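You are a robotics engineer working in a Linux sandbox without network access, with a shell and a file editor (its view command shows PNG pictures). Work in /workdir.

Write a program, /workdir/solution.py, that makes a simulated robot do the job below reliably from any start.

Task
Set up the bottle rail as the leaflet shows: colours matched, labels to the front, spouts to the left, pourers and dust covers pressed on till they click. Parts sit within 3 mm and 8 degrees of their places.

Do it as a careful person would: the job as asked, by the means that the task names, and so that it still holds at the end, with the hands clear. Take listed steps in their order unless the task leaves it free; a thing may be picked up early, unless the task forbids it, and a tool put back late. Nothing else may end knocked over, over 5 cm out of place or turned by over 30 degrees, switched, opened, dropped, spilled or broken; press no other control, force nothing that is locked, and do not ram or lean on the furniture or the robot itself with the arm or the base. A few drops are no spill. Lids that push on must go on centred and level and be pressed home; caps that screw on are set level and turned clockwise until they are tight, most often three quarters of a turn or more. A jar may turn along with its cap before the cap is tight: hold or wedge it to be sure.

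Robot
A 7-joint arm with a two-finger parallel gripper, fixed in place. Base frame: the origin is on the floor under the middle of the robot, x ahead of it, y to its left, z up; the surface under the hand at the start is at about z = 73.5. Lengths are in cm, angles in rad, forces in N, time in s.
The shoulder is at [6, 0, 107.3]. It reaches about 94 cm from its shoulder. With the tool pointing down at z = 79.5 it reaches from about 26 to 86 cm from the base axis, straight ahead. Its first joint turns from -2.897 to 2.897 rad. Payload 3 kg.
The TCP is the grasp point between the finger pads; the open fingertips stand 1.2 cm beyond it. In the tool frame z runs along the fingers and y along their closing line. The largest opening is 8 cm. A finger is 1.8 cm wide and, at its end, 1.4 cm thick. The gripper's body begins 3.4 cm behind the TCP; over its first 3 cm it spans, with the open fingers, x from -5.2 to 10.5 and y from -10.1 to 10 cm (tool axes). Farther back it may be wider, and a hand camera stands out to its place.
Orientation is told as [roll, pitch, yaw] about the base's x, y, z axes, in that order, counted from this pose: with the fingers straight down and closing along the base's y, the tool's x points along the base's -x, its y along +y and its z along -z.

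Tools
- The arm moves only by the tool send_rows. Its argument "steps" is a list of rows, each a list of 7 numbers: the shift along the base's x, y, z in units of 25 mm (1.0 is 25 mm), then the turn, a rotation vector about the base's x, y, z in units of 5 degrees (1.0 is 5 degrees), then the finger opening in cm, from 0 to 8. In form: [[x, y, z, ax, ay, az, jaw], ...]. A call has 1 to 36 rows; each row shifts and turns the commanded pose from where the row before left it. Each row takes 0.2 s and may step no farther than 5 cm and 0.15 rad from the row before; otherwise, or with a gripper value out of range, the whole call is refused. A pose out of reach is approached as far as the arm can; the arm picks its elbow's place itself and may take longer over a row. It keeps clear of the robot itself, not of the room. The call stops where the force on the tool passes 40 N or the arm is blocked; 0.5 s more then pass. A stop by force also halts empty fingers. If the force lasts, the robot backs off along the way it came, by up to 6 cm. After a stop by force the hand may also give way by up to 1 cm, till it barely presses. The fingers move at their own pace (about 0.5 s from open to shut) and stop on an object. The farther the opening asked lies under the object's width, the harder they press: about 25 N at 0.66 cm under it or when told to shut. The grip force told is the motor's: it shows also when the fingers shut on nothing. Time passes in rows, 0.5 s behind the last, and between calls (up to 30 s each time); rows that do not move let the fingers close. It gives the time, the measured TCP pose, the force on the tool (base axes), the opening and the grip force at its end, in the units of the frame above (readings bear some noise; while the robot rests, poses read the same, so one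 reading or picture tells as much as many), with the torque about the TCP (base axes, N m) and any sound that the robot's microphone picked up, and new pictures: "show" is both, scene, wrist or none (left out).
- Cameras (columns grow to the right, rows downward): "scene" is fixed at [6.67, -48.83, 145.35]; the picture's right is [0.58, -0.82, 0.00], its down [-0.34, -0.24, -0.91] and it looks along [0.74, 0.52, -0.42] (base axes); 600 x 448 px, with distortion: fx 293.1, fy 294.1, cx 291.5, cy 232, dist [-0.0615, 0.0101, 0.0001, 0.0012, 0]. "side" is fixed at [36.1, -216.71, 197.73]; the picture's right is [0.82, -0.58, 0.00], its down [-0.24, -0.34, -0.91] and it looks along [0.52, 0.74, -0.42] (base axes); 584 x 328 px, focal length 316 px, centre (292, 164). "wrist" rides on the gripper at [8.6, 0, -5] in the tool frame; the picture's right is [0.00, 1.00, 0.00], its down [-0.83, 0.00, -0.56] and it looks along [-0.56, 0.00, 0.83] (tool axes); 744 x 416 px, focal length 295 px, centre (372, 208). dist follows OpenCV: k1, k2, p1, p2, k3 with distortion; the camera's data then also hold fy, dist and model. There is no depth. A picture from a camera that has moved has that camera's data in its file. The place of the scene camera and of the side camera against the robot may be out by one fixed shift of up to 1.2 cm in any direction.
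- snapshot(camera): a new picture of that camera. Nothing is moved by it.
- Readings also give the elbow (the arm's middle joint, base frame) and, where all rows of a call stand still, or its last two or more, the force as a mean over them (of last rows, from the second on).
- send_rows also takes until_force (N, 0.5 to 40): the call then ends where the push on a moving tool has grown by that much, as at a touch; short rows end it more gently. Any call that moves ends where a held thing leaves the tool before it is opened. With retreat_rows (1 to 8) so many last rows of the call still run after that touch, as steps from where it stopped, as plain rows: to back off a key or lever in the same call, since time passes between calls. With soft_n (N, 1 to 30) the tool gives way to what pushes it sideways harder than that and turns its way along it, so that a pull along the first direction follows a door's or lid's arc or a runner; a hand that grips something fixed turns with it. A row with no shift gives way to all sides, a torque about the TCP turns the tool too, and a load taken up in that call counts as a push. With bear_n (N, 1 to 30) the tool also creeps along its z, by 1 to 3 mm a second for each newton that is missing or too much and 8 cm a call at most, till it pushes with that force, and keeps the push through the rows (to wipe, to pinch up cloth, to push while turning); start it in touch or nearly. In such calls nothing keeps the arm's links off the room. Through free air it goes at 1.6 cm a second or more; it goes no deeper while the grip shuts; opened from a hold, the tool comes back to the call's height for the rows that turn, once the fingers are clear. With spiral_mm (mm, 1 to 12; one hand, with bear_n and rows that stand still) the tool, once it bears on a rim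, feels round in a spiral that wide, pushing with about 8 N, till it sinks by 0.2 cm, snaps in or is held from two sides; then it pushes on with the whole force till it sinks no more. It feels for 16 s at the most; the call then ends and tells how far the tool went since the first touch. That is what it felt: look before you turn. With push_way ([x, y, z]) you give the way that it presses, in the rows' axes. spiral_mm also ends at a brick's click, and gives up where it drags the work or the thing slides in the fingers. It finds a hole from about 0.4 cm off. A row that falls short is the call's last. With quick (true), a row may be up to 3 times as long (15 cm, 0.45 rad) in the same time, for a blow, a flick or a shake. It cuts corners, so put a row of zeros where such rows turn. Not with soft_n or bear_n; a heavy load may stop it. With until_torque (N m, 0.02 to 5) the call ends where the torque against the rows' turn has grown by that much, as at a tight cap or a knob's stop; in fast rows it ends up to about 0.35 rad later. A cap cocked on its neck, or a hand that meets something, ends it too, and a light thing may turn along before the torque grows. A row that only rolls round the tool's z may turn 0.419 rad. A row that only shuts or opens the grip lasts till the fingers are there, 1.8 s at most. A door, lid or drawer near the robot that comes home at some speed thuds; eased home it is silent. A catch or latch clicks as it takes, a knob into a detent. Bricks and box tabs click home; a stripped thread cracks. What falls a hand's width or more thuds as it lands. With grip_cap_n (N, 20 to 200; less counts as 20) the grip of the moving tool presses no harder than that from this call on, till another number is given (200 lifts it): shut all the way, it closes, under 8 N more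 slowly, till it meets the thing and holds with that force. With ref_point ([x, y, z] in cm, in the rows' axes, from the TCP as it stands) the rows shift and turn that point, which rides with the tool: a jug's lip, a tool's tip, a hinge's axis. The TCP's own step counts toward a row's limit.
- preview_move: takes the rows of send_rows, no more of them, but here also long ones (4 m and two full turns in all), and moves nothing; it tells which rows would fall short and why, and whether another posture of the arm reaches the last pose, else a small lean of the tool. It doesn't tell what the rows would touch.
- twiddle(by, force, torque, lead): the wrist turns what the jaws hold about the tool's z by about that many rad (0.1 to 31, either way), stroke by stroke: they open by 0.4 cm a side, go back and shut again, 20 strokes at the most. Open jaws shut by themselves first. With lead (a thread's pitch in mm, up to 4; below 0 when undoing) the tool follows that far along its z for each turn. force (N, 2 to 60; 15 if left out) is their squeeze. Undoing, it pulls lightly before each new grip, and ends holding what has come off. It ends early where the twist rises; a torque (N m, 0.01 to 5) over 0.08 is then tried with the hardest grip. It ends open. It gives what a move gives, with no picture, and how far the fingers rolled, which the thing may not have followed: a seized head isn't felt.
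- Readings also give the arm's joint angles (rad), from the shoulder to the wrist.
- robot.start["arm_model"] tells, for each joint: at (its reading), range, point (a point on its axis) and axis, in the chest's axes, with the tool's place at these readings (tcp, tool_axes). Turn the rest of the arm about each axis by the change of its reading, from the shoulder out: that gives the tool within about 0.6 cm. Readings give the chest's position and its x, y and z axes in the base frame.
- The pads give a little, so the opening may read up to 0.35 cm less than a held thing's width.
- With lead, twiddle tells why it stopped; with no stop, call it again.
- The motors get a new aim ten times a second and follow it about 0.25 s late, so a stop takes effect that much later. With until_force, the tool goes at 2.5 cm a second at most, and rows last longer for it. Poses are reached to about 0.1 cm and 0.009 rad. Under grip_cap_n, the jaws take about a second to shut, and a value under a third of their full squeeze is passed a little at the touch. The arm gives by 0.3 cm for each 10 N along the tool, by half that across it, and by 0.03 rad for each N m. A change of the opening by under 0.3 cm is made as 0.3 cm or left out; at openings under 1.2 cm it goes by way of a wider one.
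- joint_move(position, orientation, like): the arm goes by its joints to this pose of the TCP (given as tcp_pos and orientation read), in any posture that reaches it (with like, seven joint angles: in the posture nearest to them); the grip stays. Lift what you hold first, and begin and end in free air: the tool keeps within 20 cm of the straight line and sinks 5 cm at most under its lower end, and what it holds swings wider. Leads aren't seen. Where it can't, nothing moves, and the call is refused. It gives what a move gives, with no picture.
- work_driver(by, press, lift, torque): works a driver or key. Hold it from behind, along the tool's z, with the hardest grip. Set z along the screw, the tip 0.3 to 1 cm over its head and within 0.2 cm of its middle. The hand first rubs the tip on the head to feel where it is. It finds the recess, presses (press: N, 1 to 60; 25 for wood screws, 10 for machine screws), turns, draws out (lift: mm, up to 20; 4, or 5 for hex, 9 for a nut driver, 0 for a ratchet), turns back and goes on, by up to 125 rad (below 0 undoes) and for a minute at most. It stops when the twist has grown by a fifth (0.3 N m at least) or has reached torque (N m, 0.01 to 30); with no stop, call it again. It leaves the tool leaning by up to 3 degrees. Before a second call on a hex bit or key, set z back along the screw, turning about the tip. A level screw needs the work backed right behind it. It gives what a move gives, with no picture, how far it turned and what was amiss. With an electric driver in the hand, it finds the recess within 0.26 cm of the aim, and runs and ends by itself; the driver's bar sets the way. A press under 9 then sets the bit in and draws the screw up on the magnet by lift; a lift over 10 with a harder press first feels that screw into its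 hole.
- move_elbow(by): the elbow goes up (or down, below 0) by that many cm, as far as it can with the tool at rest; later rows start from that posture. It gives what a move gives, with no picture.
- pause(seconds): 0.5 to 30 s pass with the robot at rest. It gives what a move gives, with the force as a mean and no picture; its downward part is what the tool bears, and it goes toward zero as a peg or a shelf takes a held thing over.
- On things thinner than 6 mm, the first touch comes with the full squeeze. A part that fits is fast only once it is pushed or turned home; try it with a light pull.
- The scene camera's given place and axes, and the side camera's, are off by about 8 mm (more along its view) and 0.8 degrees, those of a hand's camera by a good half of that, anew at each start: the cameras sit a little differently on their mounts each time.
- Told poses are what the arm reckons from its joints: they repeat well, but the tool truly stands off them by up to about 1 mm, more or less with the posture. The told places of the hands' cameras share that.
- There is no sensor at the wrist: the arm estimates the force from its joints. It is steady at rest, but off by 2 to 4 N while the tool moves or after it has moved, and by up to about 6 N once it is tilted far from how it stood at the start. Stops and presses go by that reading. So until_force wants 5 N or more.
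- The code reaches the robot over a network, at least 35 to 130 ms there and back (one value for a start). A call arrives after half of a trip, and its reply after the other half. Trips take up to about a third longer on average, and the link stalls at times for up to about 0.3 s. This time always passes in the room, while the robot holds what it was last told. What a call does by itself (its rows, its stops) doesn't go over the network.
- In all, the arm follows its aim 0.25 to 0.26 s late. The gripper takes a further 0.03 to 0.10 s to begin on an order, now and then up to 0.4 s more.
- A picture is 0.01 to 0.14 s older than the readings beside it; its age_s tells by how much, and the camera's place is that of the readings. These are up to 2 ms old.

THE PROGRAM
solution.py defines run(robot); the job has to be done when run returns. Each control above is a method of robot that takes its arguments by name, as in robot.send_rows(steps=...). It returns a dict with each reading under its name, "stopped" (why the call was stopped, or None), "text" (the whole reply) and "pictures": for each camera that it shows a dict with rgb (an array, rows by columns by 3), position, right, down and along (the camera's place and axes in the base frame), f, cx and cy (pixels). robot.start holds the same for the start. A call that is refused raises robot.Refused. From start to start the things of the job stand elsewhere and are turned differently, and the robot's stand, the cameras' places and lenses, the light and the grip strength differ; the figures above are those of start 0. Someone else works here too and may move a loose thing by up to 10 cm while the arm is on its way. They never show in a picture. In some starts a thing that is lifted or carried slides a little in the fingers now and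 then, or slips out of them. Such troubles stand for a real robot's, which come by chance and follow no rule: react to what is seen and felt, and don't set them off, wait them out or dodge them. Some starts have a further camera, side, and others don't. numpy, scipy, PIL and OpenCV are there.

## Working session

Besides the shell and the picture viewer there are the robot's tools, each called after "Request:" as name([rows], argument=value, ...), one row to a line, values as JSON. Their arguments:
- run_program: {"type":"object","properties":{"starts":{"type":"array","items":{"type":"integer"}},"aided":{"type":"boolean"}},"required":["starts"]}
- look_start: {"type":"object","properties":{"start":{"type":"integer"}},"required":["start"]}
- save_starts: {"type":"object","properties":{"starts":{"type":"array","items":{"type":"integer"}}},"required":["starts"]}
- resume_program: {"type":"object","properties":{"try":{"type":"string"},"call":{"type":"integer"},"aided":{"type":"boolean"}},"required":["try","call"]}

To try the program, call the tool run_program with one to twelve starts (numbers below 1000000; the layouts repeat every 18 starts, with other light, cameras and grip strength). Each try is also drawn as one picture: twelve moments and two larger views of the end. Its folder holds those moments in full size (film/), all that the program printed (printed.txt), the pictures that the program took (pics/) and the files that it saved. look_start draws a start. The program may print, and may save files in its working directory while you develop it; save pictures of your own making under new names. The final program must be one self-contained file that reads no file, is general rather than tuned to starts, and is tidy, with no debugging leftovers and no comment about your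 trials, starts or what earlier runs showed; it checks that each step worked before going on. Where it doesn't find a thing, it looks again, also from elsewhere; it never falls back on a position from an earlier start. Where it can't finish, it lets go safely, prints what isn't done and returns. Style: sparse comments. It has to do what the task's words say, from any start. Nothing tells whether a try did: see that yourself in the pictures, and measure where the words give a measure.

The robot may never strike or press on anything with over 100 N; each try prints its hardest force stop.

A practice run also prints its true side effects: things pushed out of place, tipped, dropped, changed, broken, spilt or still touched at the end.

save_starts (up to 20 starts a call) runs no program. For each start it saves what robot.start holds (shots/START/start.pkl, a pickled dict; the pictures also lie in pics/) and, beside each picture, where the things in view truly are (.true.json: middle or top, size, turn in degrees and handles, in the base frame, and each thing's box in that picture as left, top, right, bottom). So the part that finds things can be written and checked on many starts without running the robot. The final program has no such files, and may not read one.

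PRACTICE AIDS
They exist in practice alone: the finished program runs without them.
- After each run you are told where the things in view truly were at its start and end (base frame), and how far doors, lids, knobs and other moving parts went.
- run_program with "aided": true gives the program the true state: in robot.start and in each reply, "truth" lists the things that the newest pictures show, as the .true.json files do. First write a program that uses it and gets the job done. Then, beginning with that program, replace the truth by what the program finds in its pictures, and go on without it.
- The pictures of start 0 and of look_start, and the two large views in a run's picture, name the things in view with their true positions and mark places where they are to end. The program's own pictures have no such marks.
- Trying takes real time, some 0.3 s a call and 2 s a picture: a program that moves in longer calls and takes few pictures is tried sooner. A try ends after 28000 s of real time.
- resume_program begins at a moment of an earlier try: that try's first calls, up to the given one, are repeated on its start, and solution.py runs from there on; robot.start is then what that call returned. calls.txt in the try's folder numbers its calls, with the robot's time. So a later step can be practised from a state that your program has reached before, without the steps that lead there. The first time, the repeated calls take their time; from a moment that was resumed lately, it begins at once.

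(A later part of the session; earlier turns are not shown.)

Request:
run_program(starts=[207,208,213,216,217,219,220,221,222,223], aided=false)

```text
start 207: the program ran to its end; ended at 1399 s after 879 calls; force stops 0; side effects: none; picture: runs/031_start207/film.png
truly, at the start (base frame, cm): house gin bottle middle [69.0, -13.0, 82.6], turned -78.0 degrees; house rum bottle middle [60.5, -8.0, 82.6], turned -110.0 degrees; red neck ring middle [70.5, 49.8, 75.0], turned -67.0 degrees; house vodka bottle middle [69.0, -3.0, 82.6], turned -65.0 degrees; blue neck ring middle [73.0, 41.8, 75.0], turned 119.0 degrees; house tequila bottle middle [60.5, -18.0, 82.6], turned -98.0 degrees; yellow neck ring middle [62.7, 51.5, 75.0], turned 167.0 degrees; green pourer middle [52.5, 47.0, 78.2], turned -50.0 degrees; dust cover middle [51.0, 8.0, 76.9], turned -90.0 degrees; red pourer middle [51.0, 32.0, 78.2], turned -150.0 degrees; dust cover middle [51.0, 1.0, 76.9], turned -90.0 degrees; dust cover middle [51.0, -6.0, 76.9], turned -90.0 degrees; yellow pourer middle [55.8, 35.2, 76.0], turned -57.0 degrees; dust cover middle [51.0, -13.0, 76.9], turned -90.0 degrees
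truly, at the end (base frame, cm): house gin bottle middle [71.9, 29.6, 83.2], turned -90.0 degrees; house rum bottle middle [71.7, 22.6, 83.2], turned -90.0 degrees; house vodka bottle middle [71.9, 15.5, 83.2], turned -90.0 degrees; blue neck ring middle [71.9, 15.6, 88.3], turned 129.0 degrees; house tequila bottle middle [71.6, 8.5, 83.2], turned -90.0 degrees; green pourer middle [71.9, 29.6, 93.5], turned -90.0 degrees; dust cover middle [71.9, 29.6, 95.0], turned -100.0 degrees; red pourer middle [71.7, 22.6, 93.5], turned -91.0 degrees; dust cover middle [71.6, 8.5, 95.0], turned -108.0 degrees; dust cover middle [71.7, 22.6, 95.0], turned -89.0 degrees; yellow pourer middle [71.6, 8.5, 93.5], turned -90.0 degrees; dust cover middle [71.9, 15.5, 95.0], turned 0.0 degrees
red cover: it slipped out of the fingers
The rail is set up.

start 208: the program ran to its end; ended at 1364 s after 832 calls; force stops 0; side effects: none; picture: runs/031_start208/film.png
truly, at the start (base frame, cm): house gin bottle middle [69.0, -13.0, 82.6], turned -78.0 degrees; green neck ring middle [58.8, 39.3, 75.0], turned 108.0 degrees; house rum bottle middle [60.5, -8.0, 82.6], turned -110.0 degrees; red neck ring middle [73.3, 48.2, 75.0], turned -173.0 degrees; house vodka bottle middle [69.0, -3.0, 82.6], turned -65.0 degrees; blue neck ring middle [71.9, 41.7, 75.0], turned -15.0 degrees; house tequila bottle middle [60.5, -18.0, 82.6], turned -98.0 degrees; yellow neck ring middle [63.1, 59.0, 75.0], turned -75.0 degrees; green pourer middle [52.5, 47.0, 78.2], turned -50.0 degrees; dust cover middle [53.0, 9.9, 75.9], turned 73.0 degrees; red pourer middle [51.0, 32.0, 78.2], turned -150.0 degrees; dust cover middle [51.0, 1.0, 76.9], turned -90.0 degrees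; blue pourer middle [51.4, 60.1, 76.0], turned -47.0 degrees; dust cover middle [51.0, -6.0, 76.9], turned -90.0 degrees; yellow pourer middle [52.5, 39.5, 78.2], turned -15.0 degrees; dust cover middle [51.0, -13.0, 76.9], turned -90.0 degrees
truly, at the end (base frame, cm): house gin bottle middle [71.9, 29.4, 83.2], turned -90.0 degrees; green neck ring middle [71.9, 29.4, 88.3], turned -132.0 degrees; house rum bottle middle [71.8, 22.5, 83.2], turned -88.0 degrees; red neck ring middle [71.8, 22.6, 88.3], turned -133.0 degrees; house vodka bottle middle [71.9, 15.5, 83.2], turned -91.0 degrees; blue neck ring middle [72.0, 15.6, 88.3], turned -15.0 degrees; house tequila bottle middle [71.9, 8.6, 83.2], turned -89.0 degrees; yellow neck ring middle [72.0, 8.6, 88.3], turned -94.0 degrees; green pourer middle [71.9, 29.4, 93.5], turned -87.0 degrees; dust cover middle [71.9, 8.6, 95.0], turned -178.0 degrees; red pourer middle [71.8, 22.5, 93.5], turned -85.0 degrees; dust cover middle [71.9, 29.4, 95.0], turned -99.0 degrees; blue pourer middle [71.9, 15.5, 93.5], turned -90.0 degrees; dust cover middle [71.8, 22.5, 95.0], turned -86.0 degrees; yellow pourer middle [71.9, 8.6, 93.5], turned -90.0 degrees; dust cover middle [71.9, 15.5, 95.0], turned 0.0 degrees
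red ring: it has been moved
blue pourer: the fingers met something
The rail is set up.

start 213: the program ran to its end; ended at 1394 s after 869 calls; force stops 0; side effects: none; picture: runs/031_start213/film.png
truly, at the start (base frame, cm): house gin bottle middle [69.0, -13.0, 82.6], turned -78.0 degrees; green neck ring middle [59.9, 49.8, 75.0], turned -28.0 degrees; house rum bottle middle [59.7, -6.8, 82.6], turned 62.0 degrees; red neck ring middle [73.3, 46.5, 75.0], turned 8.0 degrees; house vodka bottle middle [69.0, -3.0, 82.6], turned -65.0 degrees; blue neck ring middle [71.3, 39.0, 75.0], turned 21.0 degrees; house tequila bottle middle [60.5, -18.0, 82.6], turned -98.0 degrees; yellow neck ring middle [66.2, 56.9, 75.0], turned -10.0 degrees; green pourer middle [52.5, 47.0, 78.2], turned -50.0 degrees; dust cover middle [48.9, 9.9, 75.9], turned -53.0 degrees; red pourer middle [51.0, 32.0, 78.2], turned -150.0 degrees; dust cover middle [51.0, 1.0, 76.9], turned -90.0 degrees; blue pourer middle [52.2, 58.3, 76.0], turned 155.0 degrees; dust cover middle [49.1, -6.1, 75.9], turned -17.0 degrees; yellow pourer middle [52.5, 39.5, 78.2], turned -15.0 degrees; dust cover middle [50.2, -12.4, 75.9], turned -51.0 degrees
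truly, at the end (base frame, cm): house gin bottle middle [71.8, 29.6, 83.2], turned -88.0 degrees; green neck ring middle [71.8, 29.6, 88.3], turned -37.0 degrees; house rum bottle middle [71.8, 22.5, 83.2], turned -90.0 degrees; red neck ring middle [71.9, 22.5, 88.3], turned 38.0 degrees; house vodka bottle middle [71.9, 15.5, 83.2], turned -89.0 degrees; blue neck ring middle [72.0, 15.5, 88.3], turned 122.0 degrees; house tequila bottle middle [71.9, 8.4, 83.2], turned -90.0 degrees; yellow neck ring middle [71.9, 8.4, 88.3], turned -29.0 degrees; green pourer middle [71.8, 29.6, 93.5], turned -86.0 degrees; dust cover middle [71.8, 22.5, 95.0], turned -159.0 degrees; red pourer middle [71.8, 22.5, 93.5], turned -90.0 degrees; dust cover middle [71.8, 29.6, 95.0], turned -118.0 degrees; blue pourer middle [71.9, 15.5, 93.5], turned -88.0 degrees; dust cover middle [71.9, 15.5, 95.0], turned -178.0 degrees; yellow pourer middle [71.9, 8.4, 93.5], turned -90.0 degrees; dust cover middle [71.9, 8.4, 95.0], turned -179.0 degrees
The rail is set up.

start 216: the program ran to its end; ended at 1256 s after 751 calls; force stops 0; side effects: none; picture: runs/031_start216/film.png
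truly, at the start (base frame, cm): house gin bottle middle [69.0, -13.0, 82.6], turned -78.0 degrees; green neck ring middle [60.2, 44.5, 75.0], turned 33.0 degrees; house rum bottle middle [60.5, -8.0, 82.6], turned -110.0 degrees; red neck ring middle [71.6, 51.3, 75.0], turned -172.0 degrees; house vodka bottle middle [69.0, -3.0, 82.6], turned -65.0 degrees; blue neck ring middle [61.3, 23.4, 75.0], turned 58.0 degrees; house tequila bottle middle [60.5, -18.0, 82.6], turned -98.0 degrees; yellow neck ring middle [58.9, 54.6, 75.0], turned -110.0 degrees; green pourer middle [52.5, 47.0, 78.2], turned -50.0 degrees; dust cover middle [51.0, 8.0, 76.9], turned -90.0 degrees; red pourer middle [51.0, 32.0, 78.2], turned -150.0 degrees; dust cover middle [51.0, 1.0, 76.9], turned -90.0 degrees; blue pourer middle [52.0, 57.6, 76.0], turned -164.0 degrees; dust cover middle [49.7, -5.0, 75.9], turned 87.0 degrees; yellow pourer middle [52.5, 39.5, 78.2], turned -15.0 degrees; dust cover middle [51.0, -13.0, 76.9], turned -90.0 degrees
truly, at the end (base frame, cm): house gin bottle middle [71.9, 29.6, 83.2], turned -89.0 degrees; green neck ring middle [71.9, 29.6, 88.3], turned -77.0 degrees; house rum bottle middle [71.9, 22.6, 83.2], turned -90.0 degrees; red neck ring middle [72.0, 22.5, 88.3], turned -172.0 degrees; house vodka bottle middle [71.9, 15.6, 83.2], turned -89.0 degrees; blue neck ring middle [72.0, 15.5, 88.3], turned 148.0 degrees; house tequila bottle middle [71.9, 8.5, 83.2], turned -89.0 degrees; yellow neck ring middle [72.0, 8.6, 88.3], turned -179.0 degrees; green pourer middle [71.9, 29.6, 93.5], turned -89.0 degrees; dust cover middle [71.9, 29.6, 95.0], turned -109.0 degrees; red pourer middle [71.9, 22.6, 93.5], turned -91.0 degrees;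 dust cover middle [71.9, 22.6, 95.0], turned -111.0 degrees; blue pourer middle [71.9, 15.6, 93.5], turned -89.0 degrees; dust cover middle [71.9, 8.5, 95.0], turned -179.0 degrees; yellow pourer middle [71.9, 8.5, 93.5], turned -90.0 degrees; dust cover middle [71.9, 15.6, 95.0], turned 1.0 degrees
blue cover: it slipped out of the fingers
The rail is set up.

start 217: the program ran to its end; ended at 1151 s after 733 calls; force stops 0; side effects: none; picture: runs/031_start217/film.png
truly, at the start (base frame, cm): house gin bottle middle [75.2, -17.4, 82.6], turned 88.0 degrees; green neck ring middle [67.4, 50.8, 75.0], turned 33.0 degrees; house rum bottle middle [65.5, -13.0, 82.6], turned -110.0 degrees; red neck ring middle [79.8, 39.8, 75.0], turned -149.0 degrees; house vodka bottle middle [74.0, -8.0, 82.6], turned -65.0 degrees; blue neck ring middle [66.9, 19.7, 75.0], turned -5.0 degrees; house tequila bottle middle [66.5, -24.0, 82.6], turned -48.0 degrees; yellow neck ring middle [66.4, 32.9, 75.0], turned 126.0 degrees; green pourer middle [57.5, 42.0, 78.2], turned -50.0 degrees; dust cover middle [56.0, 3.0, 76.9], turned -90.0 degrees; red pourer middle [56.0, 27.0, 78.2], turned -150.0 degrees; dust cover middle [55.7, -2.5, 75.9], turned 46.0 degrees; blue pourer middle [57.5, 49.5, 78.2], turned -70.0 degrees; dust cover middle [56.0, -11.0, 76.9], turned -90.0 degrees; yellow pourer middle [57.5, 34.5, 78.2], turned -15.0 degrees; dust cover middle [56.0, -18.0, 76.9], turned -90.0 degrees
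truly, at the end (base frame, cm): house gin bottle middle [76.8, 24.4, 83.2], turned -91.0 degrees; green neck ring middle [76.7, 24.4, 88.3], turned 22.0 degrees; house rum bottle middle [76.8, 17.5, 83.2], turned -89.0 degrees; red neck ring middle [76.8, 17.6, 88.3], turned -88.0 degrees; house vodka bottle middle [76.8, 10.6, 83.2], turned -92.0 degrees; blue neck ring middle [76.8, 10.5, 88.3], turned 83.0 degrees; house tequila bottle middle [76.8, 3.6, 83.2], turned -90.0 degrees; yellow neck ring middle [76.9, 3.5, 88.3], turned 64.0 degrees; green pourer middle [76.8, 24.4, 93.5], turned -89.0 degrees; dust cover middle [76.8, 24.4, 95.0], turned -124.0 degrees; red pourer middle [76.8, 17.5, 93.5], turned -89.0 degrees; dust cover middle [76.8, 3.6, 95.0], turned 178.0 degrees; blue pourer middle [76.8, 10.6, 93.5], turned -92.0 degrees; dust cover middle [76.8, 17.5, 95.0], turned -90.0 degrees; yellow pourer middle [76.8, 3.6, 93.5], turned -90.0 degrees; dust cover middle [76.8, 10.6, 95.0], turned -1.0 degrees
The rail is set up.

start 219: the program ran to its end; ended at 1399 s after 919 calls; force stops 0; side effects: none; picture: runs/031_start219/film.png
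truly, at the start (base frame, cm): house gin bottle middle [68.8, -11.8, 82.6], turned -176.0 degrees; green neck ring middle [59.0, 42.7, 75.0], turned -93.0 degrees; house rum bottle middle [60.5, -8.0, 82.6], turned -110.0 degrees; red neck ring middle [71.0, 57.3, 75.0], turned -74.0 degrees; house vodka bottle middle [70.0, -1.5, 82.6], turned -99.0 degrees; blue neck ring middle [71.4, 41.4, 75.0], turned -156.0 degrees; house tequila bottle middle [60.5, -18.0, 82.6], turned -98.0 degrees; yellow neck ring middle [46.5, 57.7, 75.0], turned 96.0 degrees; green pourer middle [52.5, 47.0, 78.2], turned -50.0 degrees; dust cover middle [51.0, 8.0, 76.9], turned -90.0 degrees; red pourer middle [51.0, 32.0, 78.2], turned -150.0 degrees; dust cover middle [51.0, 1.0, 76.9], turned -90.0 degrees; blue pourer middle [55.9, 60.1, 76.0], turned 64.0 degrees; dust cover middle [51.0, -6.0, 76.9], turned -90.0 degrees; yellow pourer middle [52.5, 39.5, 78.2], turned -15.0 degrees; dust cover middle [51.0, -13.0, 76.9], turned -90.0 degrees
truly, at the end (base frame, cm): house gin bottle middle [71.8, 29.5, 83.2], turned -92.0 degrees; green neck ring middle [71.8, 29.5, 88.3], turned 154.0 degrees; house rum bottle middle [71.7, 22.5, 83.2], turned -89.0 degrees; red neck ring middle [71.9, 22.5, 88.3], turned -61.0 degrees; house vodka bottle middle [71.8, 15.6, 83.2], turned -88.0 degrees; blue neck ring middle [71.7, 15.6, 88.3], turned -155.0 degrees; house tequila bottle middle [71.9, 8.5, 83.2], turned -90.0 degrees; yellow neck ring middle [71.9, 8.6, 88.3], turned 94.0 degrees; green pourer middle [71.8, 29.5, 93.5], turned -93.0 degrees; dust cover middle [71.8, 29.5, 95.0], turned -111.0 degrees; red pourer middle [71.7, 22.5, 93.5], turned -89.0 degrees; dust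 cover middle [71.7, 22.5, 95.0], turned -88.0 degrees; blue pourer middle [71.8, 15.6, 93.5], turned -89.0 degrees; dust cover middle [71.8, 15.6, 95.0], turned -79.0 degrees; yellow pourer middle [71.9, 8.5, 93.5], turned -90.0 degrees; dust cover middle [71.9, 8.5, 95.0], turned 0.0 degrees
The rail is set up.

start 220: the program ran to its end; ended at 1349 s after 852 calls; force stops 0; side effects: none; picture: runs/031_start220/film.png
truly, at the start (base frame, cm): house gin bottle middle [68.4, -13.8, 82.6], turned -161.0 degrees; green neck ring middle [62.7, 51.8, 75.0], turned -21.0 degrees; house rum bottle middle [59.2, -8.5, 82.6], turned -165.0 degrees; red neck ring middle [69.6, 53.1, 75.0], turned 65.0 degrees; house vodka bottle middle [69.0, -3.0, 82.6], turned -65.0 degrees; blue neck ring middle [68.5, 40.0, 75.0], turned -90.0 degrees; house tequila bottle middle [60.3, -18.8, 82.6], turned 78.0 degrees; yellow neck ring middle [59.5, 33.3, 75.0], turned 2.0 degrees; green pourer middle [52.5, 47.0, 78.2], turned -50.0 degrees; dust cover middle [51.0, 8.0, 76.9], turned -90.0 degrees; red pourer middle [51.0, 32.0, 78.2], turned -150.0 degrees; dust cover middle [51.0, 1.0, 76.9], turned -90.0 degrees; blue pourer middle [53.0, 59.3, 76.0], turned 45.0 degrees; dust cover middle [51.0, -6.0, 76.9], turned -90.0 degrees; yellow pourer middle [52.5, 39.5, 78.2], turned -15.0 degrees; dust cover middle [50.1, -13.3, 75.9], turned 127.0 degrees
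truly, at the end (base frame, cm): house gin bottle middle [71.9, 29.4, 83.2], turned -90.0 degrees; green neck ring middle [71.9, 29.4, 88.3], turned -31.0 degrees; house rum bottle middle [71.8, 22.4, 83.2], turned -89.0 degrees; red neck ring middle [71.9, 22.5, 88.3], turned 127.0 degrees; house vodka bottle middle [71.9, 15.5, 83.2], turned -90.0 degrees; blue neck ring middle [71.9, 15.5, 88.3], turned -70.0 degrees; house tequila bottle middle [71.8, 8.4, 83.2], turned -88.0 degrees; yellow neck ring middle [71.8, 8.4, 88.3], turned -87.0 degrees; green pourer middle [71.9, 29.4, 93.5], turned -88.0 degrees; dust cover middle [71.9, 29.4, 95.0], turned -109.0 degrees; red pourer middle [71.8, 22.4, 93.5], turned -86.0 degrees; dust cover middle [71.8, 22.4, 95.0], turned -87.0 degrees; blue pourer middle [71.9, 15.5, 93.5], turned -89.0 degrees; dust cover middle [71.9, 15.5, 95.0], turned -118.0 degrees; yellow pourer middle [71.8, 8.4, 93.5], turned -88.0 degrees; dust cover middle [71.8, 8.4, 95.0], turned 102.0 degrees
blue ring: it has been moved
The rail is set up.

start 221: the program ran to its end; ended at 1353 s after 851 calls; force stops 0; side effects: none; picture: runs/031_start221/film.png
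truly, at the start (base frame, cm): house gin bottle middle [69.0, -23.0, 82.6], turned -78.0 degrees; green neck ring middle [61.6, 26.8, 75.0], turned -113.0 degrees; house rum bottle middle [60.5, -18.0, 82.6], turned -110.0 degrees; red neck ring middle [68.6, 44.8, 75.0], turned -114.0 degrees; house vodka bottle middle [69.0, -13.0, 82.6], turned -65.0 degrees; blue neck ring middle [69.3, 27.6, 75.0], turned -98.0 degrees; house tequila bottle middle [60.5, -28.0, 82.6], turned -98.0 degrees; yellow neck ring middle [59.4, 36.3, 75.0], turned 5.0 degrees; green pourer middle [52.5, 37.0, 78.2], turned -50.0 degrees; dust cover middle [51.0, -2.0, 76.9], turned -90.0 degrees; red pourer middle [51.0, 22.0, 78.2], turned -150.0 degrees; dust cover middle [49.3, -7.5, 75.9], turned 1.0 degrees; blue pourer middle [52.5, 44.5, 78.2], turned -70.0 degrees; dust cover middle [50.8, -17.7, 75.9], turned 0.0 degrees; yellow pourer middle [52.5, 29.5, 78.2], turned -15.0 degrees; dust cover middle [50.8, -24.8, 75.9], turned -128.0 degrees
truly, at the end (base frame, cm): house gin bottle middle [71.8, 19.6, 83.2], turned -90.0 degrees; green neck ring middle [71.7, 19.5, 88.3], turned -24.0 degrees; house rum bottle middle [71.8, 12.5, 83.2], turned -90.0 degrees; red neck ring middle [71.8, 12.5, 88.3], turned -115.0 degrees; house vodka bottle middle [71.8, 5.5, 83.2], turned -88.0 degrees; blue neck ring middle [71.8, 5.5, 88.3], turned 13.0 degrees; house tequila bottle middle [71.9, -1.5, 83.2], turned -89.0 degrees; yellow neck ring middle [72.0, -1.4, 88.3], turned -85.0 degrees; green pourer middle [71.8, 19.6, 93.5], turned -89.0 degrees; dust cover middle [71.8, 19.6, 95.0], turned -151.0 degrees; red pourer middle [71.8, 12.5, 93.5], turned -88.0 degrees;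 dust cover middle [71.8, 12.5, 95.0], turned -179.0 degrees; blue pourer middle [71.8, 5.5, 93.5], turned -88.0 degrees; dust cover middle [71.8, 5.5, 95.0], turned 179.0 degrees; yellow pourer middle [71.9, -1.5, 93.5], turned -91.0 degrees; dust cover middle [71.9, -1.5, 95.0], turned 42.0 degrees
The rail is set up.

start 222: the program ran to its end; ended at 1209 s after 735 calls; force stops 0; side effects: none; picture: runs/031_start222/film.png
truly, at the start (base frame, cm): house gin bottle middle [74.0, -13.0, 82.6], turned -78.0 degrees; green neck ring middle [69.5, 59.0, 75.0], turned 132.0 degrees; house rum bottle middle [65.5, -8.0, 82.6], turned -110.0 degrees; red neck ring middle [76.9, 48.2, 75.0], turned -45.0 degrees; house vodka bottle middle [74.0, -3.0, 82.6], turned -65.0 degrees; blue neck ring middle [67.5, 26.6, 75.0], turned -24.0 degrees; house tequila bottle middle [64.7, -19.0, 82.6], turned 134.0 degrees; yellow neck ring middle [65.4, 52.1, 75.0], turned 2.0 degrees; green pourer middle [57.5, 47.0, 78.2], turned -50.0 degrees; dust cover middle [56.0, 8.0, 76.9], turned -90.0 degrees; red pourer middle [56.0, 32.0, 78.2], turned -150.0 degrees; dust cover middle [56.0, 1.0, 76.9], turned -90.0 degrees; blue pourer middle [57.2, 58.8, 76.0], turned 146.0 degrees; dust cover middle [56.0, -6.0, 76.9], turned -90.0 degrees; yellow pourer middle [57.5, 39.5, 78.2], turned -15.0 degrees; dust cover middle [56.0, -13.0, 76.9], turned -90.0 degrees
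truly, at the end (base frame, cm): house gin bottle middle [76.8, 29.6, 83.2], turned -88.0 degrees; green neck ring middle [76.8, 29.6, 88.3], turned 44.0 degrees; house rum bottle middle [76.7, 22.5, 83.2], turned -90.0 degrees; red neck ring middle [76.8, 22.5, 88.3], turned 16.0 degrees; house vodka bottle middle [76.8, 15.5, 83.2], turned -89.0 degrees; blue neck ring middle [76.8, 15.5, 88.3], turned 66.0 degrees; house tequila bottle middle [76.9, 8.5, 83.2], turned -90.0 degrees; yellow neck ring middle [77.0, 8.5, 88.3], turned -18.0 degrees; green pourer middle [76.8, 29.6, 93.5], turned -88.0 degrees; dust cover middle [76.8, 29.6, 95.0], turned -108.0 degrees; red pourer middle [76.7, 22.5, 93.5], turned -89.0 degrees; dust cover middle [76.7, 22.5, 95.0], turned -90.0 degrees; blue pourer middle [76.8, 15.5, 93.5], turned -89.0 degrees; dust cover middle [76.8, 15.5, 95.0], turned -90.0 degrees; yellow pourer middle [76.9, 8.5, 93.5], turned -91.0 degrees; dust cover middle [76.9, 8.5, 95.0], turned 0.0 degrees
The rail is set up.

start 223: the program ran to its end; ended at 1161 s after 732 calls; force stops 0; side effects: none; picture: runs/031_start223/film.png
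truly, at the start (base frame, cm): house gin bottle middle [69.0, -13.0, 82.6], turned -78.0 degrees; green neck ring middle [58.7, 57.0, 75.0], turned 8.0 degrees; house rum bottle middle [60.5, -8.0, 82.6], turned -110.0 degrees; red neck ring middle [75.1, 42.8, 75.0], turned -109.0 degrees; house vodka bottle middle [69.0, -3.0, 82.6], turned -65.0 degrees; blue neck ring middle [73.8, 48.9, 75.0], turned -88.0 degrees; house tequila bottle middle [60.5, -18.0, 82.6], turned -98.0 degrees; yellow neck ring middle [66.4, 58.9, 75.0], turned 81.0 degrees; green pourer middle [52.5, 47.0, 78.2], turned -50.0 degrees; dust cover middle [51.0, 8.0, 76.9], turned -90.0 degrees; red pourer middle [51.0, 32.0, 78.2], turned -150.0 degrees; dust cover middle [51.0, 1.0, 76.9], turned -90.0 degrees; blue pourer middle [52.5, 54.5, 78.2], turned -70.0 degrees; dust cover middle [51.0, -6.0, 76.9], turned -90.0 degrees; yellow pourer middle [52.5, 39.5, 78.2], turned -15.0 degrees; dust cover middle [51.0, -13.0, 76.9], turned -90.0 degrees
truly, at the end (base frame, cm): house gin bottle middle [71.8, 29.4, 83.2], turned -90.0 degrees; green neck ring middle [71.8, 29.4, 88.3], turned -22.0 degrees; house rum bottle middle [71.9, 22.5, 83.2], turned -91.0 degrees; red neck ring middle [71.8, 22.6, 88.3], turned -70.0 degrees; house vodka bottle middle [71.7, 15.4, 83.2], turned -88.0 degrees; blue neck ring middle [71.8, 15.5, 88.3], turned -87.0 degrees; house tequila bottle middle [71.9, 8.5, 83.2], turned -89.0 degrees; yellow neck ring middle [71.9, 8.6, 88.3], turned 63.0 degrees; green pourer middle [71.8, 29.4, 93.5], turned -89.0 degrees; dust cover middle [71.8, 29.4, 95.0], turned -99.0 degrees; red pourer middle [71.9, 22.5, 93.5], turned -90.0 degrees; dust cover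 middle [71.9, 22.5, 95.0], turned -81.0 degrees; blue pourer middle [71.7, 15.4, 93.5], turned -88.0 degrees; dust cover middle [71.7, 15.4, 95.0], turned -85.0 degrees; yellow pourer middle [71.9, 8.5, 93.5], turned -89.0 degrees; dust cover middle [71.9, 8.5, 95.0], turned 2.0 degrees
The rail is set up.
```

```bash
cd /workdir && sed -n 520,940p solution.py
```

```text
    """How well the outline of an upright pourer's spout shows in the view, for each way that it might bend."""
    turns = Rot.from_rotvec(np.outer(angles, Z), degrees=True).as_matrix()
    points = p + np.einsum('aij,nj->ani', turns, SPOUT[:, :3])
    uv, r = view.px(points), (SPOUT[:, 3] * view.f / ((points - view.o) @ view.A[:, 2]))[..., None]
    edges, normals, lengths = [], [], []
    for i, count in enumerate((5, 14)):
        t, step = np.linspace(0.1, 0.95, count)[:, None], uv[:, i + 1, None] - uv[:, i, None]
        along = unit(step)
        across = along[..., ::-1] * [1, -1]
        for side in (across, -across):
            edges.append(uv[:, i, None] + t * step + side * (r[:, i, None] * (1 - t) + r[:, i + 1, None] * t))
            normals.append(side + 0 * t)
            lengths.append(norm(step) / count + 0 * t[:, 0])
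    tube, sight = points[:, 2] - points[:, 1], points[:, 2] - view.o
    flat = abs((unit(tube) * unit(sight)).sum(1))[:, None, None]
    a = np.radians([-50, -25, 0, 25, 50])[:, None]
    edges.append(uv[:, 2:] + r[:, 2:] * (flat * np.cos(a) * along + np.sin(a) * across))
    normals.append(unit(np.cos(a) * along + flat * np.sin(a) * across))
    lengths.append(0.6 * r[:, 2] + 0 * a[:, 0])
    edges, normals, lengths = (np.concatenate(parts, 1) for parts in (edges, normals, lengths))
    best = -np.inf
    for shift in itertools.product(np.arange(-1.5, 1.6, 0.5), (-1.5, 0, 1.5)):
        light = [view.sample('log', edges + shift + normals * d) for d in (-1.0, 1.0, 2.0, 4.0)]
        edge, beyond = (np.tanh(norm(light[i] - light[i + 1]) / 0.25) for i in (0, 2))
        match = ((edge - 0.7 * beyond - 0.15) * lengths * view.sample('open', edges)).sum(1) / 100
        best = np.maximum(best, match - 0.015 * norm(shift) ** 2)
    return best


def spout_direction(views, p):
    """Which way the spout of an upright pourer bends, and by how much that beats other ways."""
    angles = np.arange(0, 360, 2.0)
    score = sum(spout_match(view, p, angles) for view in views)
    off = wrap(angles - angles[score.argmax()])
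    weight = np.maximum(score - 0.9 * score.max(), 0) * (abs(off) < 20) + 1e-9
    return angles[score.argmax()] + weight @ off / weight.sum(), score.max() - score[abs(off) > 25].max()


# ---------------------------------------------------------------- the arm

class Trouble(Exception):
    """A step went wrong; a fresh look and another go may cure it."""


class FellShort(Trouble):
    """The arm only came near a pose."""


def raised(T, by):
    return pose(T[:3, 3] + by * Z, T[:3, :3])


def lean_and_yaw(T):
    """Splits a hand orientation; the yaw is counted so that it never passes the last joint's stop."""
    axis = np.cross(-Z, T[:3, 2])
    lean = unit(axis) * math.degrees(math.atan2(norm(axis), -T[2, 2]))
    yaw = heading((spin(lean, -1) @ T[:3, :3] @ DOWN)[:, 0])
    return lean, wrap(yaw, heading(T[:3, 3] - SHOULDER) + 45)


def line(a, b, step=4.0):
    """Poses from a (left out) to b, one for each row."""
    (lean_a, yaw_a), (lean_b, yaw_b) = lean_and_yaw(a), lean_and_yaw(b)
    shift, lean, yaw = b[:3, 3] - a[:3, 3], lean_b - lean_a, yaw_b - yaw_a
    n = math.ceil(max(1, norm(shift) / step, math.hypot(norm(lean), yaw) / 7))
    return [pose(a[:3, 3] + shift * t, spin(lean_a + lean * t, 1) @ tool(yaw_a + yaw * t))
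            for t in np.arange(1, n + 1) / n]


def joints_of(T):
    """Flange, wrist and raised elbow for this hand pose, seen from the shoulder."""
    flange = T[:3, 3] - FLANGE * T[:3, 2] - SHOULDER
    wrist = flange - WRIST_OFFSET * unit(flange - (flange @ T[:3, 2]) * T[:3, 2])
    span, way = min(norm(wrist), STRETCH), unit(wrist)
    along = (UPPER_ARM ** 2 + span ** 2 - FOREARM ** 2) / (2 * span)
    return flange, wrist, along * way + math.sqrt(max(UPPER_ARM ** 2 - along ** 2, 0)) * unit(Z - way[2] * way)


def in_reach(T, spare=0.1):
    """Rough test of the arm's stretch and of the stops of its wrist joints."""
    _, wrist, elbow = joints_of(T)
    out, forearm = unit(wrist * [1, 1, 0]), wrist - elbow
    bend = math.degrees(math.atan2(forearm[2], forearm @ out) - math.atan2(T[2, 2], T[:3, 2] @ out))
    return (22 < norm(wrist) < STRETCH - spare and bend > -14
            and abs(lean_and_yaw(T)[1] - heading(T[:3, 3] - SHOULDER) - 50) < 149 - 9 * spare)


def drawn_in(T):
    """The pose, brought nearer to the robot if it would stretch the arm."""
    excess = norm(joints_of(T)[1]) - (STRETCH - 1.5)
    return pose(T[:3, 3] - 1.15 * max(excess, 0) * unit((T[:3, 3] - SHOULDER) * [1, 1, 0]), T[:3, :3])


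class Arm:
    def __init__(self, robot):
        self.robot, self.jaw, self.clicked = robot, 8.0, False
        self.load = None  # the thing in the fingers, in the hand's frame
        self.mount, self.gains = np.zeros(6), USUAL_GAINS
        self.read(robot.start)

    def read(self, reply):
        self.T = pose(reply['tcp_pos'], Rot.from_euler('xyz', reply['orientation']).as_matrix() @ DOWN)
        self.opening, self.force, self.joints = reply['opening'], np.array(reply['wrist_force']), reply['joint angles']
        self.clicked |= any(word in str(reply.get('heard')) for word in ('snap', 'click'))

    @property
    def empty(self):
        return self.opening < 0.2

    def rows(self, poses):
        return [[*map(float, (b[:3, 3] - a[:3, 3]) / 2.5),
                 *map(float, Rot.from_matrix(b[:3, :3] @ a[:3, :3].T).as_rotvec(degrees=True) / 5), float(self.jaw)]
                for a, b in zip([self.T] + poses, poses)]

    def follow(self, poses, **options):
        """Sends the poses as rows; False if a touch stopped the arm on the way."""
        rows = self.rows(poses)
        for i in range(0, len(rows), 36):
            try:
                reply = self.robot.send_rows(steps=rows[i:i + 36], **options)
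            except self.robot.Refused as refusal:
                raise Trouble(f'a move was refused: {refusal}')
            self.read(reply)
            if self.load and self.empty:
                raise Trouble('it slipped out of the fingers')
            if any(key.startswith('out of reach') for key in reply):
                raise FellShort('a pose was out of reach')
            if reply['stopped']:
                return False
        return True

    def go(self, poses):
        if not self.follow(poses):
            raise Trouble('the arm was stopped on its way')

    def move(self, T):
        self.go(line(self.T, T) + [T])

    def exactly(self, T):
        for _ in range(3):
            self.move(T)
            if np.less(distance(self.T, T), (0.04, 0.25)).all():
                break

    def feel(self, T, force=6.0, step=0.3):
        """Goes toward T; True if it touched something first."""
        return not self.follow(line(self.T, T, step), until_force=force)

    def lower(self, T, beyond):
        """Goes gently down to T, and so far beyond if it can; False if it comes to rest on the way."""
        for _ in range(4):  # one stop alone may be a mere brush
            height = self.T[2, 3]
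            self.feel(raised(T, -beyond), 5)
            if self.T[2, 3] - T[2, 3] < 0.65:
                return True
            if height - self.T[2, 3] < 0.15:
                break
        return False

    def grip(self, opening):
        self.jaw = min(max(opening, 0.0), 8.0)
        self.follow([self.T])

    @property
    def wound_up(self):
        """Shoulder and wrist can drift into their mirrored postures, where they soon meet their stops."""
        return abs(self.joints[2]) > 1.6 or abs(self.joints[4]) > 1.6 and self.joints[5] < 0

    def unwind(self):
        for position in HIGH_UP:
            with contextlib.suppress(self.robot.Refused):
                self.read(self.robot.joint_move(position=position, orientation=[0.0] * 3, like=EASY_POSTURE))
                break

    def hand_for(self, goal):
        return goal @ np.linalg.inv(self.load.T)

    def look(self):
        picture = self.robot.snapshot(camera='wrist')['pictures']['wrist']
        return View(picture, self.T, self.opening).adjust(self.mount, self.gains)

    def can_reach(self, *stops):
        poses = [T for a, b in zip((self.T,) + stops, stops) for T in line(a, b, 40)[3::4] + [b]]
        try:
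            return 'every row is in reach' in self.robot.preview_move(steps=self.rows(poses))
        except self.robot.Refused:
            return False


# ---------------------------------------------------------------- room for the arm

# The work place in the rail's frame. A column is: middle x and y, half sizes x and y, radius round that, top.
BOARD = dict(middle=(-10.3, 0.0), half=(16.5, 43.0), thickness=0.9)
RAIL_TUB_BIN = np.array([(0, 0, 3.4, 14.1, 0, 4.7), (-11.3, 56.2, 13.6, 10, 1.4, 9.1), (-4.3, -53, 8.3, 8.3, 0, 8)])
RAIL_FOOT_AND_CLOTH = np.array([(0, 0, 5, 14, 0, 0.4), (-11.2, 59, 13, 10, 0, 16)])
HOLDERS = np.array([(x, y, 0, 0, 1.62, 1.8) for x, y in ((-20.8, 13), (-19.3, 20.5), (-19.3, 28), (-19.3, 35.5))])
LEAFLET = dict(foot=8.4, slope=0.6, top=26.0)
# Cylinders along each part's axis: from, to, radius.
BULK = {'bottle': ((0, 12.3, 2.7), (12.3, 16.5, 1.35)), 'ring': ((-0.6, 0.6, 2.1),),
        'pourer': ((-2.1, -0.5, 0.9), (-0.5, 0.6, 1.6), (0.6, 2.6, 0.5), (2.6, 5.1, 1.05)), 'cover': ((0, 5.1, 1.55),)}


def over_board(points, margin=0.0):
    return (abs(points[..., :2] - BOARD['middle']) < np.add(BOARD['half'], margin)).all(-1)


class Area:
    """Where loose things may lie: on the board, and up to a margin beside it on the table."""

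    def __init__(self, site, margin):
        self.into, self.level, self.margin = np.linalg.inv(site), site[2, 3], margin

    def holds(self, point):
        p = place(self.into, point)
        taken = (abs(p[:2] - RAIL_TUB_BIN[:, :2]) < RAIL_TUB_BIN[:, 2:4] + RAIL_TUB_BIN[:, 4:5] + 0.3).all(1).any()
        return over_board(p, self.margin) and p[0] < LEAFLET['foot'] and not taken

    def under(self, point):
        """The ground under a part; one that is on the table can't have its middle right at the board's edge."""
        return np.r_[point[:2], self.level - (0 if over_board(place(self.into, point), 1.1) else BOARD['thickness'])]


def balls(radius, xs, ys, zs):
    points = corners(xs, ys, zs)
    return np.c_[points, np.full(len(points), radius)]


HAND_BODY = np.concatenate([
    balls(1.0, (-0.95, 0.95), np.linspace(-8.4, 8.4, 17), (-4.4,)),
    balls(2.1, (0,), np.linspace(-8.1, 8.1, 11), (-6.3, -8.3)), balls(3.1, (0,), (-4, 0, 4), (-8.5,)),
    balls(1.0, (-4.3,), (-1.3, 0, 1.3), (-5.4, -7.1)), balls(1.0, (9.2,), (-1.3, 0, 1.3), (-5.7, -6.6)),
    balls(1.3, (7.3,), (-1, 1), (-7.1,)), balls(1.6, (4.5,), (0,), (-9,)),
    balls(4.6, (0,), (0,), (-14,)), balls(3.2, (0,), (-6,), (-14,)), balls(6.0, (0,), (0,), (-19, -25))])
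# Balls of the forearm: how far toward the elbow and to the left of the wrist, and radius.
FOREARM_BODY = np.array([(0, 0, 5.4), (0, 4, 5.4), (0, 8, 5.2), (7, 7.5, 4.2), (14, 6, 4.2), (20, 0, 6), (28, 0, 6)])


def thing_balls(kind, T):
    along = [(z, r) for low, high, r in BULK[kind] for inset in [min(0.6 * r, (high - low) / 2)]
             for z in np.linspace(low + inset, high - inset, math.ceil((high - low) / r))]
    return np.array([(*place(T, (0, 0, z)), r) for z, r in along])


def robot_balls(hand, opening, load=None):
    """The hand, its load and the forearm, the last for the ways in which the elbow may swing."""
    w = opening / 2
    finger = np.concatenate([balls(0.15, (-0.75, 0, 0.75), (w + 0.15, w + 0.72, w + 1.3), (1.05, 0)),
                             *(balls(1.0, (0,), (w + 0.9 + 0.5 * k,), (-0.7 - 0.85 * k,)) for k in range(4))])
    own = np.r_[finger, finger * [1, -1, 1, 1], HAND_BODY]
    parts = [np.c_[place(hand, own[:, :3]), own[:, 3]]] + ([thing_balls(load.kind, hand @ load.T)] if load else [])
    flange, wrist, elbow = joints_of(hand)
    forearm = wrist - flange + FOREARM_BODY[:, :2] @ [unit(elbow - wrist), unit(np.cross(hand[:3, 2], wrist - flange))]
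    swing = 1.1 * norm(np.cross(elbow, unit(wrist)))
    parts += [np.c_[SHOULDER + flange + forearm @ spin(hand[:3, 2], a), FOREARM_BODY[:, 2]] for a in (-swing, 0, swing)]
    return np.concatenate(parts)


class Room:
    """The furniture and the given things as obstacles."""

    def __init__(self, site, things):
        self.into = np.linalg.inv(site)
        columns = []
        for thing in things:
            T = self.into @ thing.T
            level = norm(T[:2, 2])
            for low, high, r in BULK[thing.kind]:
                for z in np.linspace(high, low, math.ceil((high - low) * level / 0.9 + 0.01)):
                    x, y, top = place(T, (0, 0, z))
                    columns.append((x, y, 0, 0, r, top + r * level))
        self.columns = np.r_[RAIL_TUB_BIN, RAIL_FOOT_AND_CLOTH, HOLDERS, np.reshape(columns, (-1, 6))]

    def gap(self, body, floor=0.0):
        """Least distance of the balls to anything, where they are or anywhere straight above."""
        P, r, c = place(self.into, body[:, :3]), body[:, 3], self.columns
        side = abs(P[:, None, :2] - c[:, :2]) - c[:, 2:4]
        side = norm(np.maximum(side, 0)) + np.minimum(side.max(2), 0) - c[:, 4]
        over = P[:, 2:] - c[:, 5]
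        to_columns = np.hypot(np.maximum(side, 0), np.maximum(over, 0)) + np.minimum(np.maximum(side, over), 0)
        before = LEAFLET['foot'] + LEAFLET['slope'] * P[:, 2] - P[:, 0]
        to_leaflet = np.maximum(0.85 * before, P[:, 2] - LEAFLET['top'])
        to_floor = P[:, 2] - floor + BOARD['thickness'] * ~over_board(P, r[:, None])
        to_floor += 1.0 * (r < 0.2)  # the pads are set close to it on purpose
        return (np.minimum(np.minimum(to_columns.min(1), to_leaflet), to_floor) - r).min()

    def risk(self, hand, opening):
        gap = self.gap(robot_balls(hand, opening)) if in_reach(hand) else -1
        return 4 * max(0.0, 1.3 - gap) ** 2 if gap > 0.15 else math.inf


# ---------------------------------------------------------------- ways to take a thing

Grasp = collections.namedtuple('Grasp', 'cost hand opening width')
ROUND = range(0, 360, 10)


def strain(hand):
    """Cost of a hand that leans or is turned far from its easy posture."""
    lean, yaw = lean_and_yaw(hand)
    return norm(lean) / 30 + (max(0.0, abs(yaw - heading(hand[:3, 3] - SHOULDER) - 30) - 60) / 100) ** 2


def pad_depth(pitch):
    return 1.2 * math.cos(math.radians(pitch)) + 0.9 * abs(math.sin(math.radians(pitch)))


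def seating_grasps(thing):
    """Holds with which the thing can be put on its seat."""
    if not thing.upright:  # the hand leans toward its top, and so the other way once it stands
        along, width = {'ring': (0.0, 4.2), 'pourer': (0.0, 3.2), 'cover': (3.5, 3.0)}[thing.kind]
        for lean, slack in itertools.product((45, 48), (1.6, 0.9)):
            R = tool(thing.direction, lean - thing.tilt)
            yield Grasp(1.6 - slack, pose(place(thing.T, (0, 0, along)) - 0.35 * R[:, 2], R), width + slack, width)
    elif thing.kind == 'ring':
        pitches = (0, 10, -10, 20, -20, 26, 31, -30, -38, -45)
        for yaw, pitch, slack in itertools.product(range(0, 360, 6), pitches, (1.4, 0.8)):
            R = tool(yaw, pitch)
            for back in (0.1,) if abs(pitch) < 30 else (0.6, 1.2):
                middle = thing.p - back * np.r_[R[:2, 2], 0] + (pad_depth(pitch) - 0.42) * Z
                yield Grasp(1.4 - slack + back, pose(middle, R), 4.2 + slack, 4.2)
    elif thing.kind == 'pourer':
        for flip, off in itertools.product((0, 180), (0, 10, -10, 20, -20, 35, -35)):
            hand = pose(place(thing.T, (-0.15, 0, 2.85)), tool(thing.direction + flip + off))
            yield Grasp(abs(off) / 15, hand, 2.6, 0.72)
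    elif thing.kind == 'bottle':
        for off in ROUND:
            yield Grasp(abs(wrap(off)) / 200, pose(thing.p + 14.6 * Z, tool(thing.direction + 180 + off)), 5.5, 2.6)
    else:
        for yaw, slack in itertools.product(ROUND, (1.8, 1.0)):
            yield Grasp(1.8 - slack, pose(thing.p + 3.6 * Z, tool(yaw)), 3.0 + slack, 3.0)


def shifting_grasps(thing):
    """Holds for a thing that is only to be put down in a better place."""
    if thing.upright:
        yield from seating_grasps(thing)
        if thing.kind == 'ring':  # by its wall
            for yaw, pitch, side in itertools.product(ROUND, (0, 12, -12, 24, -24), (1.8, -1.8)):
                R = tool(yaw, pitch)
                middle = thing.p + side * R[:, 1] - 0.7 * np.r_[R[:2, 2], 0] + (pad_depth(pitch) - 0.42) * Z
                yield Grasp(1.0, pose(middle, R), 2.0, 0.6)
        return
    holds = {'ring': ((0, 4.2, 0),), 'pourer': ((0, 3.2, 0), (-1.9, 1.7, 0.6), (2.3, 0.72, 0.8)),
             'cover': ((2.8, 3.0, 0), (4.0, 3.0, 0.3), (1.6, 3.0, 0.3))}[thing.kind]
    for flip, pitch in itertools.product((0, 180), (0, 12, -12, 24, -24, -36)):
        for (along, width, cost), off, slack in itertools.product(holds, (0, 15, -15, 27, -27), (1.6, 0.9)):
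            R = tool(thing.direction + flip + off, pitch)
            middle = place(thing.T, (0, 0, along)) - 0.35 * R[:, 2]
            middle[2] = max(middle[2], thing.p[2] - 1.3 + pad_depth(pitch))
            yield Grasp(cost + abs(off) / 20 + 1.6 - slack, pose(middle, R), width + slack + abs(off) / 30, width)
        if thing.kind == 'pourer':  # by the two faces of the collar
            for off in (0, 10, -10, 20, -20):
                R = spin(thing.T[:3, 1], thing.tilt - 90) @ tool(thing.direction + 90 + flip + off, pitch)
                yield Grasp(2 + abs(off) / 15, pose(thing.p - 2.3 * R[:, 2], R), 2.2 + abs(off) / 30, 1.04)


# ---------------------------------------------------------------- the job

KINDS = ('bottle', 'ring', 'pourer', 'cover')
BOARD_TOP, POCKET_FLOOR = 74.4, 0.5
# Height of each part's origin over the bottle's foot, and how far above that it first meets its seat.
SEAT = {'bottle': 0.0, 'ring': 13.4, 'pourer': 17.07, 'cover': 17.6}
ENTRY = {'bottle': 4.2, 'ring': 3.7, 'pourer': 1.6, 'cover': 4.6}
# Places to look from, in the rail's frame: x, y, z, yaw, pitch.
LEFT = ((-14, -2, 31, 0, 0), (-12, 9, 26, 0, -22), (-6, 15, 28, -45, 10), (-16, 27, 25, 0, 0), (-10, 21, 25, 0, 30),
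        (-10, 21, 26, 45, 10), (-12, 27, 26, 90, 0), (-6, 17, 28, 135, 0), (-10, 23, 28, 180, -10))
FRONT = ((-6, 3, 28, 90, -20), (-20, -27, 22, 90, -10), (-20, -22, 22, 0, -10), (-14, -3, 22, 0, -15))
RIGHT = ((-7, -9, 27, -80, 15), (-18, -28, 25, 0, 15), (-7, -47, 27, 90, 15), (1, -29, 27, 165, -5))
TABLE = tuple((-28, y, 26, yaw, -10) for y in (-40, -15, 10, 35) for yaw in (0, 130))
SWEEP = {'bottle': RIGHT, 'ring': LEFT, 'pourer': LEFT, 'cover': FRONT}


class Job:
    def __init__(self, robot):
        self.arm = Arm(robot)
        self.site, self.order = None, COLOURS
        self.loose, self.seated = [], {}
        self.firm = collections.Counter()  # 2 for a part that has clicked, 1 for each full push without a click
        self.twist = {}  # of each pourer against its bottle
        self.mishap, self.bad_holds, self.hemmed_in = None, [], []

    # ---- moving

    def room(self, *without):
        return Room(self.site, [t for t in self.loose + list(self.seated.values()) if t not in without])

    def travel(self, *stops, floor=6.0):
        """Up, across by the stops as low as is clear, and down to the last of them."""
        arm, room, goal = self.arm, self.room(), stops[-1]
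        step = 3.0 if arm.load else 4.0
        way = [arm.T] + [T for a, b in zip((arm.T,) + stops, stops) for T in line(a, b, step)]
        if norm(goal[:2, 3] - arm.T[:2, 3]) < 4:
            floor = 0.0
        for height in np.arange(max(arm.T[2, 3], goal[2, 3]), 135):
            across = [drawn_in(raised(T, height - T[2, 3])) for T in way]
            if all(room.gap(robot_balls(T, max(arm.opening, arm.jaw), arm.load), floor) > 1.5 for T in across):
                break
        arm.go(line(arm.T, across[0], step) + across + across[-1:] + line(across[-1], goal, step) + [goal])

    def look_from(self, T):
        room = self.room()
        while room.gap(robot_balls(drawn_in(T), 8)) < 2:
            T = raised(T, 1)
        self.arm.jaw = 8.0
        if self.arm.wound_up:
            with contextlib.suppress(FellShort):
                self.travel(pose(HIGH_UP[0], DOWN))
            self.arm.unwind()
        with contextlib.suppress(FellShort):
            self.travel(drawn_in(T))
        return self.arm.look()

    def look_at(self, point, ways):
        """Pictures with the point in their middle, each from as near a yaw, pitch and distance as the arm can get."""
        room, views = self.room(), []
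        for yaw, pitch, far in ways:
            for turn, farther, tip in itertools.product((0, 25, -25, 50, -50), (0, 4, 9), (0, -12, 15, -25, -40)):
                R = tool(yaw + turn, pitch + tip)
                T = pose(point - R @ (CAMERA + (far + farther) * CAMERA_WAY), R)
                if in_reach(T, 1.5) and room.gap(robot_balls(T, 8)) >= 2:
                    views.append(self.look_from(T))
```

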